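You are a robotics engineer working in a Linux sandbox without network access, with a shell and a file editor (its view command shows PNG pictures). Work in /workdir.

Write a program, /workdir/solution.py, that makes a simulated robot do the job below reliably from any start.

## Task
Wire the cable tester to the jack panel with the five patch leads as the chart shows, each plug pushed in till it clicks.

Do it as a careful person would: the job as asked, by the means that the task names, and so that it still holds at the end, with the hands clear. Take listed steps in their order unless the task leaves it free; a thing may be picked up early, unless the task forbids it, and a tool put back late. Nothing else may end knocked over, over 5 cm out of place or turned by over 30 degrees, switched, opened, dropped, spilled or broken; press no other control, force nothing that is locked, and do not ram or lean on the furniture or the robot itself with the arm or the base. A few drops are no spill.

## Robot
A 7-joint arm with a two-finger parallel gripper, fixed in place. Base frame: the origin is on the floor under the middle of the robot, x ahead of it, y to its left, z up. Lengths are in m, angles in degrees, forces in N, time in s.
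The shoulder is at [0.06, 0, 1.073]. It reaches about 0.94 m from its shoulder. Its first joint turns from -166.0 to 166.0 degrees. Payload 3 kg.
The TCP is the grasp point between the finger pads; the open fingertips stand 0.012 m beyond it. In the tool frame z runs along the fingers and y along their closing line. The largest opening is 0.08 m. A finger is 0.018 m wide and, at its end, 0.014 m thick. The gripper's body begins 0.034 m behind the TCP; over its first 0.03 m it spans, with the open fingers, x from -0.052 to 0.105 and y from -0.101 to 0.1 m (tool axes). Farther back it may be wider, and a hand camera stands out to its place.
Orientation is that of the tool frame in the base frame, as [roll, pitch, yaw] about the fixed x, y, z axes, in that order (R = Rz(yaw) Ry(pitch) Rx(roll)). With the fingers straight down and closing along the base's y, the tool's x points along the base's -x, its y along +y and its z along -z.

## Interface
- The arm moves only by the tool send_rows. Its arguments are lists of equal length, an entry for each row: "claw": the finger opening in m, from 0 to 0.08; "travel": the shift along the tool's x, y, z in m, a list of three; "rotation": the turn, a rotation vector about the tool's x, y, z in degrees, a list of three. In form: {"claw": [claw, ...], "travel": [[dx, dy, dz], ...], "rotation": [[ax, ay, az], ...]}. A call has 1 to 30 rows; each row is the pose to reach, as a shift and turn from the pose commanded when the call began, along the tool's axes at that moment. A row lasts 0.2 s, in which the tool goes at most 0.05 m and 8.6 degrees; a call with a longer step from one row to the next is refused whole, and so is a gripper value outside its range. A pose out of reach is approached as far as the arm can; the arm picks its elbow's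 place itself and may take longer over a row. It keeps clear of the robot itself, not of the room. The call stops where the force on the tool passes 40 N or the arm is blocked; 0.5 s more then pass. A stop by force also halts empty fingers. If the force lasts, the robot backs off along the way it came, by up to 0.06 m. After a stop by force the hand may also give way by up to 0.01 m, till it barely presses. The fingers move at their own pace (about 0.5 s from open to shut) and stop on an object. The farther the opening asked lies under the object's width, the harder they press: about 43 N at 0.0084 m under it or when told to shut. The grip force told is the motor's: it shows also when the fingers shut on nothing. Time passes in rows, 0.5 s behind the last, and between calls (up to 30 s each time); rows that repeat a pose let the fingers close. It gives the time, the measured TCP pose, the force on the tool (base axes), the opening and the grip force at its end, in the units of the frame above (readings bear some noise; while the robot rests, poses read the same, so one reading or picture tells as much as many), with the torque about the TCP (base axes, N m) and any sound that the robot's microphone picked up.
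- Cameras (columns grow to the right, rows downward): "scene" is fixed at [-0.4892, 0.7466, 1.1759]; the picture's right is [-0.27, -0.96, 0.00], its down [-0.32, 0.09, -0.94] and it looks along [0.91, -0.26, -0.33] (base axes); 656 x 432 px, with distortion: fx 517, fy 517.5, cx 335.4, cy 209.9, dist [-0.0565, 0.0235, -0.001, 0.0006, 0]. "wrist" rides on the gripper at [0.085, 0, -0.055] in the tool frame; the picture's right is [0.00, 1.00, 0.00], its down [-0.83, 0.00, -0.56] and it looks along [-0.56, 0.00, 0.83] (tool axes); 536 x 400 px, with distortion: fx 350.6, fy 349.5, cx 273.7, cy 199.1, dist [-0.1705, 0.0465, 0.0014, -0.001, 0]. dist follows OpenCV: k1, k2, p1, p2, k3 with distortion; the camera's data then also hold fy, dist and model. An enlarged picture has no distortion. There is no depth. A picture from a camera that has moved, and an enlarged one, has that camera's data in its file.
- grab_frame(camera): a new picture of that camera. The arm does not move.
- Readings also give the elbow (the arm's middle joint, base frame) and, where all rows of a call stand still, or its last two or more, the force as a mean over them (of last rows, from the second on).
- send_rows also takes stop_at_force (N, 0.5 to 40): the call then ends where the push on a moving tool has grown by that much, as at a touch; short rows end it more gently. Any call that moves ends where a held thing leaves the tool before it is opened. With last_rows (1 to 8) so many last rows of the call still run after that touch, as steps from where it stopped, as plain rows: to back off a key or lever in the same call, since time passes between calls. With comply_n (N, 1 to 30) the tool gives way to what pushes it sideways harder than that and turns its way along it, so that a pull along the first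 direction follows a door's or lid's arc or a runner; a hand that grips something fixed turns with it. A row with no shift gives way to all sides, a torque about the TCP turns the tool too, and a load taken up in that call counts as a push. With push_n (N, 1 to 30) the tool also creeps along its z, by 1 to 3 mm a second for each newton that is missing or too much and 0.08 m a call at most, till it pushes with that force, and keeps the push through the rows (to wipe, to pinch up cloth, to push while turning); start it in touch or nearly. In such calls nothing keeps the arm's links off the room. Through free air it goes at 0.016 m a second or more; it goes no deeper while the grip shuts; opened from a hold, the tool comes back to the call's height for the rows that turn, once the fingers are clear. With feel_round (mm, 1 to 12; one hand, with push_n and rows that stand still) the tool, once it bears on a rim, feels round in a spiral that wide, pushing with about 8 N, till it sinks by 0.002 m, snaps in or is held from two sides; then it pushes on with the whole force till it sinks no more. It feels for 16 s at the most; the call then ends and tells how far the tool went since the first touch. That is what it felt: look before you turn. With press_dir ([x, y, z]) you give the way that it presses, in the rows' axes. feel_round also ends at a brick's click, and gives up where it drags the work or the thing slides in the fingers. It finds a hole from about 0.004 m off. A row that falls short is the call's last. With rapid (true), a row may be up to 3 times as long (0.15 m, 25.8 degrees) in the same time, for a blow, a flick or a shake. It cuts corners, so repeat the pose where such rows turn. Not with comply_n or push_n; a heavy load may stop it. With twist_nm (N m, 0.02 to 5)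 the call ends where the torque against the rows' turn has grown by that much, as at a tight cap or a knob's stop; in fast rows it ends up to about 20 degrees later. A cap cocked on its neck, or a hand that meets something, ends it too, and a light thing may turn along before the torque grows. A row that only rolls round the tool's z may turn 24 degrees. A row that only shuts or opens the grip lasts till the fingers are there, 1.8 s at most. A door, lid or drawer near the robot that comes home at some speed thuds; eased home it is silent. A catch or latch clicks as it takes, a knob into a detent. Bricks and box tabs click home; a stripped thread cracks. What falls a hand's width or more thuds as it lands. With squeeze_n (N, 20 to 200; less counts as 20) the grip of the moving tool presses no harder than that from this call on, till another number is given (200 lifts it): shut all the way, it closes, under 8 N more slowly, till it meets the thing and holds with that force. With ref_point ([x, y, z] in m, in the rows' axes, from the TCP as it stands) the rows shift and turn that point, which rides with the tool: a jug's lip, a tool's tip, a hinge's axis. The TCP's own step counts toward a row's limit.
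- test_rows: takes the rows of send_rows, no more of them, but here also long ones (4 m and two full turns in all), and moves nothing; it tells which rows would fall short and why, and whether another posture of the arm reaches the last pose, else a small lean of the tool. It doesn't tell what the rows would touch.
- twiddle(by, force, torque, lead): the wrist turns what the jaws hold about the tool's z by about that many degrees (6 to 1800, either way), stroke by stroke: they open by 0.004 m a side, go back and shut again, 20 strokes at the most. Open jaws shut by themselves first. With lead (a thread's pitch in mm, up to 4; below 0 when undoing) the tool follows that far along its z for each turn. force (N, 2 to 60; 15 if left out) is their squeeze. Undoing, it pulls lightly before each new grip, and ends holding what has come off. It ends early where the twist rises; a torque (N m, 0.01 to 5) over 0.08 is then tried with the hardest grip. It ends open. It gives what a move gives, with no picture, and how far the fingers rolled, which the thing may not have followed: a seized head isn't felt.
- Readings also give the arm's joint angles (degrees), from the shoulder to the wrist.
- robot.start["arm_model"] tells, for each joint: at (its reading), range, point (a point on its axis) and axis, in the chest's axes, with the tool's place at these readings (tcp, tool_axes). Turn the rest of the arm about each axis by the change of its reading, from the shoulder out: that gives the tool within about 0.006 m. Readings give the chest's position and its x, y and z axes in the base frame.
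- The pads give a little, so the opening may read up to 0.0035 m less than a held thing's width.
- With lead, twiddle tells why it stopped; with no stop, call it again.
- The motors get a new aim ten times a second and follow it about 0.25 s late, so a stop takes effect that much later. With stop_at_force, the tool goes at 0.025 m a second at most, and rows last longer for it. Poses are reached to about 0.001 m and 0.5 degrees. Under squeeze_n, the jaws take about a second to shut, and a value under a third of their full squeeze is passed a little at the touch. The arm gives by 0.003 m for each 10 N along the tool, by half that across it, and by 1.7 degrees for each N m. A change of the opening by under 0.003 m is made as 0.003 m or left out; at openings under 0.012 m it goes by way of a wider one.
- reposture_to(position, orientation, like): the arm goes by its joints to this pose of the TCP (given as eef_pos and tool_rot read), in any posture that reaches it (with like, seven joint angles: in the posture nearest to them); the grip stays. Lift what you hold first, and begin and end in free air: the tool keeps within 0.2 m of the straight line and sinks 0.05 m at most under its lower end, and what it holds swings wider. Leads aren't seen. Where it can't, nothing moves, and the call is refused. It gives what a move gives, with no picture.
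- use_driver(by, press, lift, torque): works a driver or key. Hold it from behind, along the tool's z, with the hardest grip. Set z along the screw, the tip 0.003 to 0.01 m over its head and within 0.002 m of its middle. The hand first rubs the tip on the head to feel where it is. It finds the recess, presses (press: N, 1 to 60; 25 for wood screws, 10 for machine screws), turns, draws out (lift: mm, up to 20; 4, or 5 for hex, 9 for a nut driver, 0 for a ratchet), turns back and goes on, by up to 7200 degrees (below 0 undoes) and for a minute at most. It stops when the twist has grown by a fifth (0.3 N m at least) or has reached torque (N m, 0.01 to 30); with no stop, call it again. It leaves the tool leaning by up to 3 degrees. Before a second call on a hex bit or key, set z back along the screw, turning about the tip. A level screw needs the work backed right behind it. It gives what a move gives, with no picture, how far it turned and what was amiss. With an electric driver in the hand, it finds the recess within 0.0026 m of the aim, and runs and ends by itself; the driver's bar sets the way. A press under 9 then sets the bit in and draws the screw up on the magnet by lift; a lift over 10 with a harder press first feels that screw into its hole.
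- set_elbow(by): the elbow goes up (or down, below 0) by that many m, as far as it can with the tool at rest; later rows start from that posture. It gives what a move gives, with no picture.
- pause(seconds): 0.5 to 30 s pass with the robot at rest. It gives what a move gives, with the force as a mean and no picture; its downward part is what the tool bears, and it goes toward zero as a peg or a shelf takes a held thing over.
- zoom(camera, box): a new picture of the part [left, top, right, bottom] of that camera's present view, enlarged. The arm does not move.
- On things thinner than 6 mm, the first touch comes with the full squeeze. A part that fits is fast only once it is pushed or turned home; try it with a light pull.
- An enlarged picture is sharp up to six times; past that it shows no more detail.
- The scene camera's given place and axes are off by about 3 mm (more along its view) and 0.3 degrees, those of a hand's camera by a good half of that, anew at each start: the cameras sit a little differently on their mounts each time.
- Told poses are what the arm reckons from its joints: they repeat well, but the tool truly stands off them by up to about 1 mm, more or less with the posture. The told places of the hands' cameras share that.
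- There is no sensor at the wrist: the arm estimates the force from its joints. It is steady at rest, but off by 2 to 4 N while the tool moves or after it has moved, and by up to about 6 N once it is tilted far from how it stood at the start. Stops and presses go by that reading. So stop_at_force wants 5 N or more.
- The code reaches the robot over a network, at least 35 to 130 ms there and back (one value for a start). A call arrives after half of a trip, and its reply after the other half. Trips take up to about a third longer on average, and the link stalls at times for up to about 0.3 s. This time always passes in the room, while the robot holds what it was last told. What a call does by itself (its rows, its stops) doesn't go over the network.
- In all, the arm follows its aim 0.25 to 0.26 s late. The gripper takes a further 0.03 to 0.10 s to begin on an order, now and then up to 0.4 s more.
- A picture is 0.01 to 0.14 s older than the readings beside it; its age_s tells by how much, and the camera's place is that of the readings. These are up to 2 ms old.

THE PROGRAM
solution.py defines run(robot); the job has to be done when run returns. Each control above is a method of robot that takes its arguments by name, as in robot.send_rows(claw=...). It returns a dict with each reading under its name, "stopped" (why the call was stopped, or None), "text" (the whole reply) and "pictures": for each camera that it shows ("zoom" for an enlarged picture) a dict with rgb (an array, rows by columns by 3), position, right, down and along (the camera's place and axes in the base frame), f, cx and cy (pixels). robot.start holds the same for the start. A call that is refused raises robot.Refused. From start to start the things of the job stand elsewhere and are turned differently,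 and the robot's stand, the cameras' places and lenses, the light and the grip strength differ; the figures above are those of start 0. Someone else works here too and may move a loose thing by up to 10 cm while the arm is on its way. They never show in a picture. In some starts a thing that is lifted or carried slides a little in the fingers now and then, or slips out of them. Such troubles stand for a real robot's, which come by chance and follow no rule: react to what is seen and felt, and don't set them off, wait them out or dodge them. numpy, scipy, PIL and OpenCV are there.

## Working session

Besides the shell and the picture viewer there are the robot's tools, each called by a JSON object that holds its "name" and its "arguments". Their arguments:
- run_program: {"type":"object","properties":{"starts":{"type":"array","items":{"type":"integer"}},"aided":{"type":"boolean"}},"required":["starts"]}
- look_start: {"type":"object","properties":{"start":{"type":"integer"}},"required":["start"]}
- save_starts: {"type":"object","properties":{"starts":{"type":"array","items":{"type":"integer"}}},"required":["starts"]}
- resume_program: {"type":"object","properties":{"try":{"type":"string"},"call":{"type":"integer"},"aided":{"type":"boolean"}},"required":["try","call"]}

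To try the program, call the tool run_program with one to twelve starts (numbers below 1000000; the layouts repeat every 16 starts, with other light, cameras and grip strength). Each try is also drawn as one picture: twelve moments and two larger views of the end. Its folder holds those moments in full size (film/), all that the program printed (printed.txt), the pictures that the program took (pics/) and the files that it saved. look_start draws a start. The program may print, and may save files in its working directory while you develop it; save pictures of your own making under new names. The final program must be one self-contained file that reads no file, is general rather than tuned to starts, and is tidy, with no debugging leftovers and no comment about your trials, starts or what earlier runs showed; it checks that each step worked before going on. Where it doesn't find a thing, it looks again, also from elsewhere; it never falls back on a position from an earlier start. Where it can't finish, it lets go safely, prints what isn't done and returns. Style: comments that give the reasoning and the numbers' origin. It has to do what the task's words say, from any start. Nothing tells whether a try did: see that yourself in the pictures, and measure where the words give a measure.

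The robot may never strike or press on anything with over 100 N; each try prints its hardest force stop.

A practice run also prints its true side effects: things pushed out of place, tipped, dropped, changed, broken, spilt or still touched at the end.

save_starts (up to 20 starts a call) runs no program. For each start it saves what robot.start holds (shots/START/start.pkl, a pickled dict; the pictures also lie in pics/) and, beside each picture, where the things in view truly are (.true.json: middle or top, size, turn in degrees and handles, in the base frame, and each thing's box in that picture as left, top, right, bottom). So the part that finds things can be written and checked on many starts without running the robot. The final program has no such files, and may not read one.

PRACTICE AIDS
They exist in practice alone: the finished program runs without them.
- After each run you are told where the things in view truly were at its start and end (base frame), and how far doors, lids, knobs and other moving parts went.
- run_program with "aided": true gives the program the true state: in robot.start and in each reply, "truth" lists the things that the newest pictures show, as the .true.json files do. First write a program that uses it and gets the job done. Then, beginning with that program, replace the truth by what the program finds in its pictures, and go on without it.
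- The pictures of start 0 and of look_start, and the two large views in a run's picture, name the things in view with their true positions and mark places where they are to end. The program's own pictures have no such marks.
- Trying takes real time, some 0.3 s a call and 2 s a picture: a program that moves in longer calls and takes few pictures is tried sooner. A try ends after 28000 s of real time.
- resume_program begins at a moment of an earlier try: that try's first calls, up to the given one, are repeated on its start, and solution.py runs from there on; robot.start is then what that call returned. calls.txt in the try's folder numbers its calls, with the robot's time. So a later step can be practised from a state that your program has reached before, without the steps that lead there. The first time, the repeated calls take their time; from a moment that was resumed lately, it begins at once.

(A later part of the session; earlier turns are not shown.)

{"name": "run_program", "arguments": {"starts": [600,601,602,603,604,605,606,607,608,609,610,611]}}

```text
start 600: the program ran to its end; ended at 709 s after 311 calls; force stops 0; side effects: none; picture: runs/078_start600/film.png
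truly, at the start (base frame, m): red patch lead middle [0.73, 0.358, 0.743]; red patch plug middle [0.615, 0.291, 0.746], turned 108.0 degrees; red patch plug middle [0.598, 0.344, 0.746], turned 108.0 degrees; yellow patch lead middle [0.504, 0.162, 0.744]; yellow patch plug middle [0.391, 0.081, 0.747], turned 103.0 degrees; yellow patch plug middle [0.388, 0.129, 0.746], turned 102.0 degrees; white patch lead middle [0.448, 0.036, 0.743]; white patch plug middle [0.462, -0.097, 0.746], turned 174.0 degrees; white patch plug middle [0.406, -0.091, 0.746], turned 174.0 degrees; blue patch lead middle [0.52, -0.407, 0.743]; blue patch plug middle [0.386, -0.401, 0.746], turned 68.0 degrees; blue patch plug middle [0.407, -0.349, 0.746], turned 68.0 degrees; grey patch lead middle [0.692, -0.419, 0.743]; grey patch plug middle [0.6, -0.515, 0.746], turned 124.0 degrees; grey patch plug middle [0.568, -0.469, 0.746], turned 124.0 degrees; wiring chart middle [0.86, -0.119, 0.873], turned -94.0 degrees
truly, at the end (base frame, m): red patch lead middle [0.435, -0.088, 0.771]; red patch plug middle [0.517, -0.256, 0.785], turned -90.0 degrees; red patch plug middle [0.517, 0.078, 0.785], turned -89.0 degrees; yellow patch lead middle [0.411, -0.025, 0.761]; yellow patch plug middle [0.517, 0.114, 0.785], turned -90.0 degrees; yellow patch plug middle [0.517, -0.148, 0.785], turned -91.0 degrees; white patch lead middle [0.409, -0.035, 0.757]; white patch plug middle [0.517, -0.112, 0.785], turned -90.0 degrees; white patch plug middle [0.517, 0.042, 0.785], turned -90.0 degrees; blue patch lead middle [0.415, -0.147, 0.761]; blue patch plug middle [0.517, 0.006, 0.785], turned -90.0 degrees; blue patch plug middle [0.517, -0.292, 0.785], turned -90.0 degrees; grey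 patch lead middle [0.405, -0.108, 0.768]; grey patch plug middle [0.517, -0.184, 0.785], turned -90.0 degrees; grey patch plug middle [0.517, -0.03, 0.785], turned -90.0 degrees
All five leads are wired as the chart shows.

start 601: the program ran to its end; ended at 780 s after 346 calls; force stops 0; side effects: none; picture: runs/078_start601/film.png
truly, at the start (base frame, m): red patch lead middle [0.567, 0.293, 0.743]; red patch plug middle [0.436, 0.326, 0.746], turned 64.0 degrees; red patch plug middle [0.463, 0.374, 0.746], turned 64.0 degrees; yellow patch lead middle [0.641, 0.198, 0.743]; yellow patch plug middle [0.509, 0.175, 0.746], turned 89.0 degrees; yellow patch plug middle [0.512, 0.232, 0.746], turned 84.0 degrees; white patch lead middle [0.379, -0.045, 0.743]; white patch plug middle [0.425, -0.17, 0.746], turned -172.0 degrees; white patch plug middle [0.37, -0.178, 0.746], turned -172.0 degrees; blue patch lead middle [0.563, -0.353, 0.743]; blue patch plug middle [0.462, -0.324, 0.746], turned 93.0 degrees; blue patch plug middle [0.458, -0.268, 0.746], turned 93.0 degrees; grey patch lead middle [0.635, -0.479, 0.743]; grey patch plug middle [0.506, -0.513, 0.746], turned 93.0 degrees; grey patch plug middle [0.503, -0.457, 0.746], turned 93.0 degrees
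truly, at the end (base frame, m): red patch lead middle [0.433, -0.089, 0.775]; red patch plug middle [0.517, -0.256, 0.785], turned -90.0 degrees; red patch plug middle [0.517, 0.078, 0.785], turned -89.0 degrees; yellow patch lead middle [0.408, -0.018, 0.764]; yellow patch plug middle [0.517, 0.114, 0.785], turned -89.0 degrees; yellow patch plug middle [0.517, -0.148, 0.785], turned -91.0 degrees; white patch lead middle [0.395, -0.036, 0.758]; white patch plug middle [0.517, 0.042, 0.785], turned -90.0 degrees; white patch plug middle [0.517, -0.112, 0.785], turned -91.0 degrees; blue patch lead middle [0.424, -0.133, 0.767]; blue patch plug middle [0.517, 0.006, 0.785], turned -90.0 degrees; blue patch plug middle [0.517, -0.292, 0.785], turned -90.0 degrees; grey patch lead middle [0.396, -0.109, 0.758]; grey patch plug middle [0.517, -0.03, 0.785], turned -89.0 degrees; grey patch plug middle [0.517, -0.184, 0.785], turned -91.0 degrees
All five leads are wired as the chart shows.

start 602: the program ran to its end; ended at 823 s after 356 calls; force stops 0; side effects: none; picture: runs/078_start602/film.png
truly, at the start (base frame, m): red patch lead middle [0.69, 0.298, 0.743]; red patch plug middle [0.557, 0.284, 0.746], turned 84.0 degrees; red patch plug middle [0.563, 0.34, 0.746], turned 84.0 degrees; yellow patch lead middle [0.544, 0.114, 0.743]; yellow patch plug middle [0.435, 0.046, 0.746], turned 63.0 degrees; yellow patch plug middle [0.461, 0.096, 0.746], turned 63.0 degrees; white patch lead middle [0.378, -0.084, 0.743]; white patch plug middle [0.476, -0.174, 0.746], turned -145.0 degrees; white patch plug middle [0.431, -0.206, 0.746], turned -145.0 degrees; blue patch lead middle [0.593, -0.395, 0.743]; blue patch plug middle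 [0.485, -0.447, 0.746], turned 120.0 degrees; blue patch plug middle [0.457, -0.399, 0.746], turned 120.0 degrees; grey patch lead middle [0.515, -0.484, 0.743]; grey patch plug middle [0.407, -0.491, 0.746], turned 110.0 degrees; grey patch plug middle [0.388, -0.438, 0.746], turned 109.0 degrees
truly, at the end (base frame, m): red patch lead middle [0.426, -0.141, 0.771]; red patch plug middle [0.517, -0.306, 0.785], turned -91.0 degrees; red patch plug middle [0.517, 0.028, 0.785], turned -90.0 degrees; yellow patch lead middle [0.418, -0.081, 0.769]; yellow patch plug middle [0.517, 0.064, 0.785], turned -89.0 degrees; yellow patch plug middle [0.517, -0.198, 0.785], turned -91.0 degrees; white patch lead middle [0.396, -0.086, 0.757]; white patch plug middle [0.517, -0.009, 0.785], turned -89.0 degrees; white patch plug middle [0.517, -0.162, 0.785], turned -90.0 degrees; blue patch lead middle [0.427, -0.171, 0.766]; blue patch plug middle [0.517, -0.044, 0.785], turned -89.0 degrees; blue patch plug middle [0.517, -0.342, 0.785], turned -90.0 degrees; grey patch lead middle [0.41, -0.125, 0.759]; grey patch plug middle [0.517, -0.08, 0.785], turned -90.0 degrees; grey patch plug middle [0.517, -0.234, 0.785], turned -90.0 degrees
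All five leads are wired as the chart shows.

start 603: the program ran to its end; ended at 926 s after 423 calls; force stops 0; side effects: none; picture: runs/078_start603/film.png
truly, at the start (base frame, m): red patch lead middle [0.624, 0.246, 0.744]; red patch plug middle [0.493, 0.214, 0.747], turned 95.0 degrees; red patch plug middle [0.495, 0.269, 0.746], turned 92.0 degrees; yellow patch lead middle [0.63, 0.208, 0.745]; yellow patch plug middle [0.539, 0.118, 0.746], turned 119.0 degrees; yellow patch plug middle [0.504, 0.155, 0.746], turned 124.0 degrees; white patch lead middle [0.558, -0.052, 0.743]; white patch plug middle [0.56, -0.186, 0.746], turned 169.0 degrees; white patch plug middle [0.505, -0.175, 0.746], turned 169.0 degrees; blue patch lead middle [0.632, -0.338, 0.744]; blue patch plug middle [0.532, -0.322, 0.746], turned 104.0 degrees; blue patch plug middle [0.518, -0.267, 0.746], turned 104.0 degrees; grey patch lead middle [0.653, -0.438, 0.743]; grey patch plug middle [0.525, -0.473, 0.746], turned 94.0 degrees; grey patch plug middle [0.522, -0.418, 0.746], turned 94.0 degrees
truly, at the end (base frame, m): red patch lead middle [0.528, -0.088, 0.775]; red patch plug middle [0.617, 0.078, 0.785], turned 90.0 degrees; red patch plug middle [0.617, -0.256, 0.785], turned 90.0 degrees; yellow patch lead middle [0.536, -0.02, 0.772]; yellow patch plug middle [0.617, -0.148, 0.785], turned -91.0 degrees; yellow patch plug middle [0.617, 0.114, 0.785], turned -90.0 degrees; white patch lead middle [0.51, -0.037, 0.757]; white patch plug middle [0.617, -0.112, 0.785], turned -91.0 degrees; white patch plug middle [0.617, 0.042, 0.785], turned -89.0 degrees; blue patch lead middle [0.521, -0.131, 0.765]; blue patch plug middle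 [0.617, 0.006, 0.785], turned -89.0 degrees; blue patch plug middle [0.617, -0.292, 0.785], turned -90.0 degrees; grey patch lead middle [0.509, -0.109, 0.76]; grey patch plug middle [0.617, -0.184, 0.785], turned -91.0 degrees; grey patch plug middle [0.617, -0.03, 0.785], turned -89.0 degrees
All five leads are wired as the chart shows.

start 604: the program ran to its end; ended at 851 s after 388 calls; force stops 0; side effects: none; picture: runs/078_start604/film.png
truly, at the start (base frame, m): red patch lead middle [0.264, 0.462, 0.743]; red patch plug middle [0.171, 0.367, 0.746], turned 124.0 degrees; red patch plug middle [0.14, 0.413, 0.746], turned 123.0 degrees; yellow patch lead middle [0.37, 0.394, 0.811]; yellow patch plug middle [0.341, 0.312, 0.747], turned 133.0 degrees; yellow patch plug middle [0.303, 0.353, 0.748], turned 133.0 degrees; white patch lead middle [0.396, 0.23, 0.743]; white patch plug middle [0.512, 0.156, 0.746], turned -154.0 degrees; white patch plug middle [0.462, 0.131, 0.746], turned -154.0 degrees; blue patch lead middle [0.724, 0.062, 0.743]; blue patch plug middle [0.657, -0.051, 0.746], turned 141.0 degrees; blue patch plug middle [0.614, -0.016, 0.746], turned 141.0 degrees; grey patch lead middle [0.848, -0.069, 0.743]; grey patch plug middle [0.748, -0.158, 0.746], turned 120.0 degrees; grey patch plug middle [0.721, -0.109, 0.746], turned 120.0 degrees
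truly, at the end (base frame, m): red patch lead middle [0.443, 0.176, 0.769]; red patch plug middle [0.618, 0.114, 0.785], turned -45.0 degrees; red patch plug middle [0.382, 0.35, 0.785], turned -44.0 degrees; yellow patch lead middle [0.38, 0.202, 0.768]; yellow patch plug middle [0.356, 0.376, 0.785], turned -45.0 degrees; yellow patch plug middle [0.541, 0.19, 0.785], turned -45.0 degrees; white patch lead middle [0.397, 0.169, 0.761]; white patch plug middle [0.407, 0.325, 0.785], turned -45.0 degrees; white patch plug middle [0.516, 0.216, 0.785], turned -46.0 degrees; blue patch lead middle [0.465, 0.124, 0.762]; blue patch plug middle [0.432, 0.299, 0.785], turned -45.0 degrees; blue patch plug middle [0.643, 0.089, 0.785], turned -46.0 degrees; grey patch lead middle [0.43, 0.146, 0.762]; grey patch plug middle [0.567, 0.165, 0.785], turned -45.0 degrees; grey patch plug middle [0.458, 0.274, 0.785], turned -45.0 degrees
All five leads are wired as the chart shows.

start 605: the program ran to its end; ended at 1015 s after 428 calls; force stops 0; side effects: none; picture: runs/078_start605/film.png
truly, at the start (base frame, m): red patch lead middle [0.224, 0.561, 0.743]; red patch plug middle [0.148, 0.453, 0.746], turned 136.0 degrees; red patch plug middle [0.115, 0.485, 0.746], turned 133.0 degrees; yellow patch lead middle [0.317, 0.565, 0.744]; yellow patch plug middle [0.275, 0.435, 0.746], turned 156.0 degrees; yellow patch plug middle [0.264, 0.456, 0.746], turned 169.0 degrees; white patch lead middle [0.327, 0.233, 0.743]; white patch plug middle [0.435, 0.154, 0.746], turned -138.0 degrees; white patch plug middle [0.394, 0.117, 0.746], turned -138.0 degrees; blue patch lead middle [0.634, 0.073, 0.744]; blue patch plug middle [0.582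, 0.033, 0.746], turned 175.0 degrees; blue patch plug middle [0.526, 0.038, 0.746], turned 175.0 degrees; grey patch lead middle [0.88, 0.114, 0.743]; grey patch plug middle [0.889, -0.019, 0.746], turned 172.0 degrees; grey patch plug middle [0.834, -0.011, 0.746], turned 172.0 degrees
truly, at the end (base frame, m): red patch lead middle [0.44, 0.175, 0.77]; red patch plug middle [0.617, 0.114, 0.785], turned -46.0 degrees; red patch plug middle [0.382, 0.35, 0.785], turned -44.0 degrees; yellow patch lead middle [0.374, 0.203, 0.763]; yellow patch plug middle [0.356, 0.375, 0.785], turned -44.0 degrees; yellow patch plug middle [0.541, 0.19, 0.785], turned -46.0 degrees; white patch lead middle [0.373, 0.186, 0.756]; white patch plug middle [0.407, 0.325, 0.785], turned -45.0 degrees; white patch plug middle [0.515, 0.216, 0.785], turned -46.0 degrees; blue patch lead middle [0.465, 0.136, 0.769]; blue patch plug middle [0.433, 0.299, 0.785], turned -44.0 degrees; blue patch plug middle [0.643, 0.089, 0.785], turned -45.0 degrees; grey patch lead middle [0.434, 0.142, 0.764]; grey patch plug middle [0.567, 0.165, 0.785], turned -45.0 degrees; grey patch plug middle [0.458, 0.274, 0.785], turned -45.0 degrees
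All five leads are wired as the chart shows.

start 606: the program ran to its end; ended at 791 s after 346 calls; force stops 0; side effects: none; picture: runs/078_start606/film.png
truly, at the start (base frame, m): red patch lead middle [0.601, 0.381, 0.743]; red patch plug middle [0.51, 0.283, 0.746], turned 125.0 degrees; red patch plug middle [0.478, 0.329, 0.746], turned 125.0 degrees; yellow patch lead middle [0.58, 0.196, 0.743]; yellow patch plug middle [0.459, 0.142, 0.746], turned 102.0 degrees; yellow patch plug middle [0.447, 0.197, 0.746], turned 102.0 degrees; white patch lead middle [0.473, -0.169, 0.743]; white patch plug middle [0.495, -0.301, 0.746], turned 178.0 degrees; white patch plug middle [0.439, -0.299, 0.746], turned 178.0 degrees; blue patch lead middle [0.629, -0.37, 0.743]; blue patch plug middle [0.534, -0.455, 0.746], turned 128.0 degrees; blue patch plug middle [0.499, -0.411, 0.746], turned 128.0 degrees; grey patch lead middle [0.53, -0.558, 0.743]; grey patch plug middle [0.403, -0.516, 0.746], turned 60.0 degrees; grey patch plug middle [0.431, -0.468, 0.746], turned 60.0 degrees
truly, at the end (base frame, m): red patch lead middle [0.434, -0.138, 0.77]; red patch plug middle [0.517, -0.306, 0.785], turned -91.0 degrees; red patch plug middle [0.517, 0.028, 0.785], turned -89.0 degrees; yellow patch lead middle [0.409, -0.067, 0.759]; yellow patch plug middle [0.517, 0.063, 0.785], turned -89.0 degrees; yellow patch plug middle [0.517, -0.198, 0.785], turned -91.0 degrees; white patch lead middle [0.395, -0.089, 0.759]; white patch plug middle [0.517, -0.008, 0.785], turned -90.0 degrees; white patch plug middle [0.517, -0.162, 0.785], turned -90.0 degrees; blue patch lead middle [0.416, -0.188, 0.766]; blue patch plug middle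 [0.517, -0.044, 0.785], turned -90.0 degrees; blue patch plug middle [0.517, -0.342, 0.785], turned -90.0 degrees; grey patch lead middle [0.409, -0.158, 0.76]; grey patch plug middle [0.517, -0.234, 0.785], turned -90.0 degrees; grey patch plug middle [0.517, -0.08, 0.785], turned -89.0 degrees
All five leads are wired as the chart shows.

start 607: the program ran to its end; ended at 1073 s after 488 calls; force stops 0; side effects: none; picture: runs/078_start607/film.png
truly, at the start (base frame, m): red patch lead middle [0.254, 0.492, 0.743]; red patch plug middle [0.189, 0.37, 0.746], turned 119.0 degrees; red patch plug middle [0.162, 0.419, 0.746], turned 119.0 degrees; yellow patch lead middle [0.42, 0.514, 0.743]; yellow patch plug middle [0.308, 0.436, 0.746], turned 104.0 degrees; yellow patch plug middle [0.295, 0.49, 0.746], turned 104.0 degrees; white patch lead middle [0.457, 0.243, 0.743]; white patch plug middle [0.548, 0.14, 0.746], turned -165.0 degrees; white patch plug middle [0.494, 0.125, 0.746], turned -165.0 degrees; blue patch lead middle [0.697, 0.07, 0.745]; blue patch plug middle [0.625, 0.047, 0.746], turned 156.0 degrees; blue patch plug middle [0.573, 0.07, 0.746], turned 156.0 degrees; grey patch lead middle [0.763, -0.013, 0.743]; grey patch plug middle [0.67, -0.108, 0.746], turned 124.0 degrees; grey patch plug middle [0.639, -0.062, 0.746], turned 124.0 degrees
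truly, at the end (base frame, m): red patch lead middle [0.437, 0.175, 0.77]; red patch plug middle [0.617, 0.114, 0.785], turned -46.0 degrees; red patch plug middle [0.382, 0.35, 0.785], turned -44.0 degrees; yellow patch lead middle [0.38, 0.198, 0.767]; yellow patch plug middle [0.356, 0.375, 0.786], turned -45.0 degrees; yellow patch plug middle [0.541, 0.191, 0.785], turned -45.0 degrees; white patch lead middle [0.409, 0.168, 0.756]; white patch plug middle [0.407, 0.324, 0.785], turned -44.0 degrees; white patch plug middle [0.516, 0.216, 0.785], turned -45.0 degrees; blue patch lead middle [0.489, 0.177, 0.785]; blue patch plug middle [0.433, 0.299, 0.785], turned -44.0 degrees; blue patch plug middle [0.643, 0.089, 0.785], turned -46.0 degrees; grey patch lead middle [0.429, 0.131, 0.758]; grey patch plug middle [0.458, 0.274, 0.785], turned -44.0 degrees; grey patch plug middle [0.567, 0.165, 0.785], turned -45.0 degrees
Trying again, as the fingers did not get down beside the blue plug.
Trying again, as the fingers did not get down beside the blue plug.
Trying again, as the fingers did not get down beside the blue plug.
All five leads are wired as the chart shows.

start 608: the program ran to its end; ended at 757 s after 327 calls; force stops 0; side effects: none; picture: runs/078_start608/film.png
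truly, at the start (base frame, m): red patch lead middle [0.281, 0.787, 0.743]; red patch plug middle [0.161, 0.729, 0.746], turned 104.0 degrees; red patch plug middle [0.148, 0.784, 0.746], turned 104.0 degrees; yellow patch lead middle [0.3, 0.542, 0.796]; yellow patch plug middle [0.228, 0.47, 0.747], turned 127.0 degrees; yellow patch plug middle [0.195, 0.514, 0.747], turned 127.0 degrees; white patch lead middle [0.272, 0.456, 0.743]; white patch plug middle [0.353, 0.428, 0.746], turned -118.0 degrees; white patch plug middle [0.327, 0.378, 0.746], turned -118.0 degrees; blue patch lead middle [0.58, 0.277, 0.744]; blue patch plug middle [0.523, 0.228, 0.746], turned 172.0 degrees; blue patch plug middle [0.468, 0.235, 0.746], turned 172.0 degrees; grey patch lead middle [0.681, 0.231, 0.743]; grey patch plug middle [0.635, 0.121, 0.746], turned 165.0 degrees; grey patch plug middle [0.581, 0.136, 0.746], turned 165.0 degrees
truly, at the end (base frame, m): red patch lead middle [0.369, 0.38, 0.777]; red patch plug middle [0.547, 0.326, 0.785], turned -46.0 degrees; red patch plug middle [0.311, 0.563, 0.785], turned -45.0 degrees; yellow patch lead middle [0.303, 0.42, 0.755]; yellow patch plug middle [0.285, 0.588, 0.785], turned -45.0 degrees; yellow patch plug middle [0.47, 0.403, 0.785], turned -46.0 degrees; white patch lead middle [0.316, 0.421, 0.759]; white patch plug middle [0.336, 0.537, 0.785], turned -44.0 degrees; white patch plug middle [0.445, 0.428, 0.785], turned -46.0 degrees; blue patch lead middle [0.415, 0.35, 0.784]; blue patch plug middle [0.572, 0.301, 0.785], turned -45.0 degrees; blue patch plug middle [0.362, 0.511, 0.785], turned -44.0 degrees; grey patch lead middle [0.365, 0.353, 0.76]; grey patch plug middle [0.496, 0.377, 0.785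], turned -45.0 degrees; grey patch plug middle [0.387, 0.485, 0.785], turned -44.0 degrees
All five leads are wired as the chart shows.

start 609: the program ran to its end; ended at 1063 s after 466 calls; force stops 0; side effects: none; picture: runs/078_start609/film.png
truly, at the start (base frame, m): red patch lead middle [0.203, 0.663, 0.743]; red patch plug middle [0.15, 0.541, 0.746], turned 145.0 degrees; red patch plug middle [0.104, 0.573, 0.746], turned 145.0 degrees; yellow patch lead middle [0.352, 0.525, 0.766]; yellow patch plug middle [0.263, 0.517, 0.746], turned 122.0 degrees; yellow patch plug middle [0.233, 0.564, 0.746], turned 122.0 degrees; white patch lead middle [0.355, 0.359, 0.743]; white patch plug middle [0.476, 0.304, 0.746], turned -126.0 degrees; white patch plug middle [0.443, 0.259, 0.746], turned -126.0 degrees; blue patch lead middle [0.639, 0.265, 0.743]; blue patch plug middle [0.587, 0.151, 0.746], turned 156.0 degrees; blue patch plug middle [0.536, 0.174, 0.746], turned 156.0 degrees; grey patch lead middle [0.817, 0.199, 0.743]; grey patch plug middle [0.755, 0.081, 0.746], turned 140.0 degrees; grey patch plug middle [0.712, 0.117, 0.746], turned 140.0 degrees
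truly, at the end (base frame, m): red patch lead middle [0.364, 0.381, 0.762]; red patch plug middle [0.311, 0.562, 0.785], turned -44.0 degrees; red patch plug middle [0.547, 0.326, 0.785], turned -45.0 degrees; yellow patch lead middle [0.296, 0.428, 0.757]; yellow patch plug middle [0.286, 0.587, 0.785], turned -44.0 degrees; yellow patch plug middle [0.471, 0.402, 0.785], turned -45.0 degrees; white patch lead middle [0.314, 0.405, 0.76]; white patch plug middle [0.445, 0.428, 0.785], turned -46.0 degrees; white patch plug middle [0.336, 0.537, 0.785], turned -44.0 degrees; blue patch lead middle [0.392, 0.338, 0.764]; blue patch plug middle [0.362, 0.511, 0.785], turned -44.0 degrees; blue patch plug middle [0.572, 0.301, 0.785], turned -45.0 degrees; grey patch lead middle [0.359, 0.34, 0.761]; grey patch plug middle [0.387, 0.486, 0.785], turned -45.0 degrees; grey patch plug middle [0.496, 0.377, 0.785], turned -45.0 degrees
Trying again, as the yellow plug lies on its side.
Trying again, as the fingers missed the yellow plug.
All five leads are wired as the chart shows.

start 610: the program ran to its end; ended at 744 s after 341 calls; force stops 0; side effects: none; picture: runs/078_start610/film.png
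truly, at the start (base frame, m): red patch lead middle [0.719, 0.385, 0.743]; red patch plug middle [0.608, 0.311, 0.746], turned 112.0 degrees; red patch plug middle [0.587, 0.363, 0.746], turned 112.0 degrees; yellow patch lead middle [0.552, 0.184, 0.743]; yellow patch plug middle [0.469, 0.076, 0.746], turned 112.0 degrees; yellow patch plug middle [0.448, 0.128, 0.746], turned 112.0 degrees; white patch lead middle [0.395, -0.022, 0.743]; white patch plug middle [0.452, -0.143, 0.746], turned -167.0 degrees; white patch plug middle [0.398, -0.156, 0.746], turned -167.0 degrees; blue patch lead middle [0.594, -0.386, 0.743]; blue patch plug middle [0.461, -0.383, 0.746], turned 77.0 degrees; blue patch plug middle [0.474, -0.329, 0.746], turned 77.0 degrees; grey patch lead middle [0.537, -0.493, 0.743]; grey patch plug middle [0.411, -0.537, 0.746], turned 97.0 degrees; grey patch plug middle [0.405, -0.481, 0.746], turned 97.0 degrees
truly, at the end (base frame, m): red patch lead middle [0.432, -0.09, 0.773]; red patch plug middle [0.517, -0.256, 0.785], turned -91.0 degrees; red patch plug middle [0.517, 0.078, 0.785], turned -90.0 degrees; yellow patch lead middle [0.413, -0.026, 0.765]; yellow patch plug middle [0.517, 0.114, 0.785], turned -90.0 degrees; yellow patch plug middle [0.517, -0.148, 0.785], turned -91.0 degrees; white patch lead middle [0.396, -0.033, 0.757]; white patch plug middle [0.517, 0.042, 0.785], turned -89.0 degrees; white patch plug middle [0.517, -0.112, 0.785], turned -91.0 degrees; blue patch lead middle [0.415, -0.142, 0.765]; blue patch plug middle [0.517, 0.006, 0.785], turned -89.0 degrees; blue patch plug middle [0.517, -0.292, 0.785], turned -91.0 degrees; grey patch lead middle [0.395, -0.108, 0.758]; grey patch plug middle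 [0.517, -0.03, 0.785], turned -89.0 degrees; grey patch plug middle [0.517, -0.184, 0.785], turned -90.0 degrees
All five leads are wired as the chart shows.

start 611: the program ran to its end; ended at 744 s after 343 calls; force stops 0; side effects: none; picture: runs/078_start611/film.png
truly, at the start (base frame, m): red patch lead middle [0.245, 0.556, 0.743]; red patch plug middle [0.186, 0.438, 0.746], turned 144.0 degrees; red patch plug middle [0.141, 0.47, 0.746], turned 139.0 degrees; yellow patch lead middle [0.343, 0.578, 0.744]; yellow patch plug middle [0.344, 0.442, 0.746], turned 172.0 degrees; yellow patch plug middle [0.294, 0.459, 0.746], turned 171.0 degrees; white patch lead middle [0.416, 0.141, 0.743]; white patch plug middle [0.547, 0.111, 0.746], turned -115.0 degrees; white patch plug middle [0.523, 0.061, 0.746], turned -115.0 degrees; blue patch lead middle [0.774, 0.028, 0.743]; blue patch plug middle [0.67, -0.052, 0.746], turned 119.0 degrees; blue patch plug middle [0.643, -0.003, 0.746], turned 119.0 degrees; grey patch lead middle [0.824, -0.06, 0.743]; grey patch plug middle [0.722, -0.147, 0.746], turned 118.0 degrees; grey patch plug middle [0.696, -0.097, 0.746], turned 118.0 degrees
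truly, at the end (base frame, m): red patch lead middle [0.475, 0.137, 0.774]; red patch plug middle [0.653, 0.079, 0.785], turned -46.0 degrees; red patch plug middle [0.417, 0.315, 0.785], turned -44.0 degrees; yellow patch lead middle [0.407, 0.17, 0.763]; yellow patch plug middle [0.391, 0.34, 0.785], turned -44.0 degrees; yellow patch plug middle [0.576, 0.155, 0.785], turned -46.0 degrees; white patch lead middle [0.411, 0.148, 0.757]; white patch plug middle [0.442, 0.29, 0.785], turned -45.0 degrees; white patch plug middle [0.551, 0.181, 0.785], turned -45.0 degrees; blue patch lead middle [0.499, 0.088, 0.766]; blue patch plug middle [0.468, 0.264, 0.785], turned -45.0 degrees; blue patch plug middle [0.679, 0.053, 0.785], turned -45.0 degrees; grey patch lead middle [0.463, 0.097, 0.757]; grey patch plug middle [0.493, 0.238, 0.785], turned -44.0 degrees; grey patch plug middle [0.602, 0.13, 0.785], turned -45.0 degrees
All five leads are wired as the chart shows.
```

```bash
cd /workdir; cp solution.py old/sol_078_final.py; ls runs/078_start603 runs/078_start603/film; ls runs/078_start603/pics | tail -5; ls runs/078_start603/pics | wc -l
```

```text
runs/078_start603:
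calls.txt
film
film.png
pics
printed.txt
solution.py

runs/078_start603/film:
00_0s.png
01_25s.png
02_71s.png
03_109s.png
04_136s.png
05_184s.png
06_282s.png
07_361s.png
08_460s.png
09_591s.png
10_810s.png
11_926s.png
466_wrist.png
468_wrist.json
468_wrist.png
471_wrist.json
471_wrist.png
140
```

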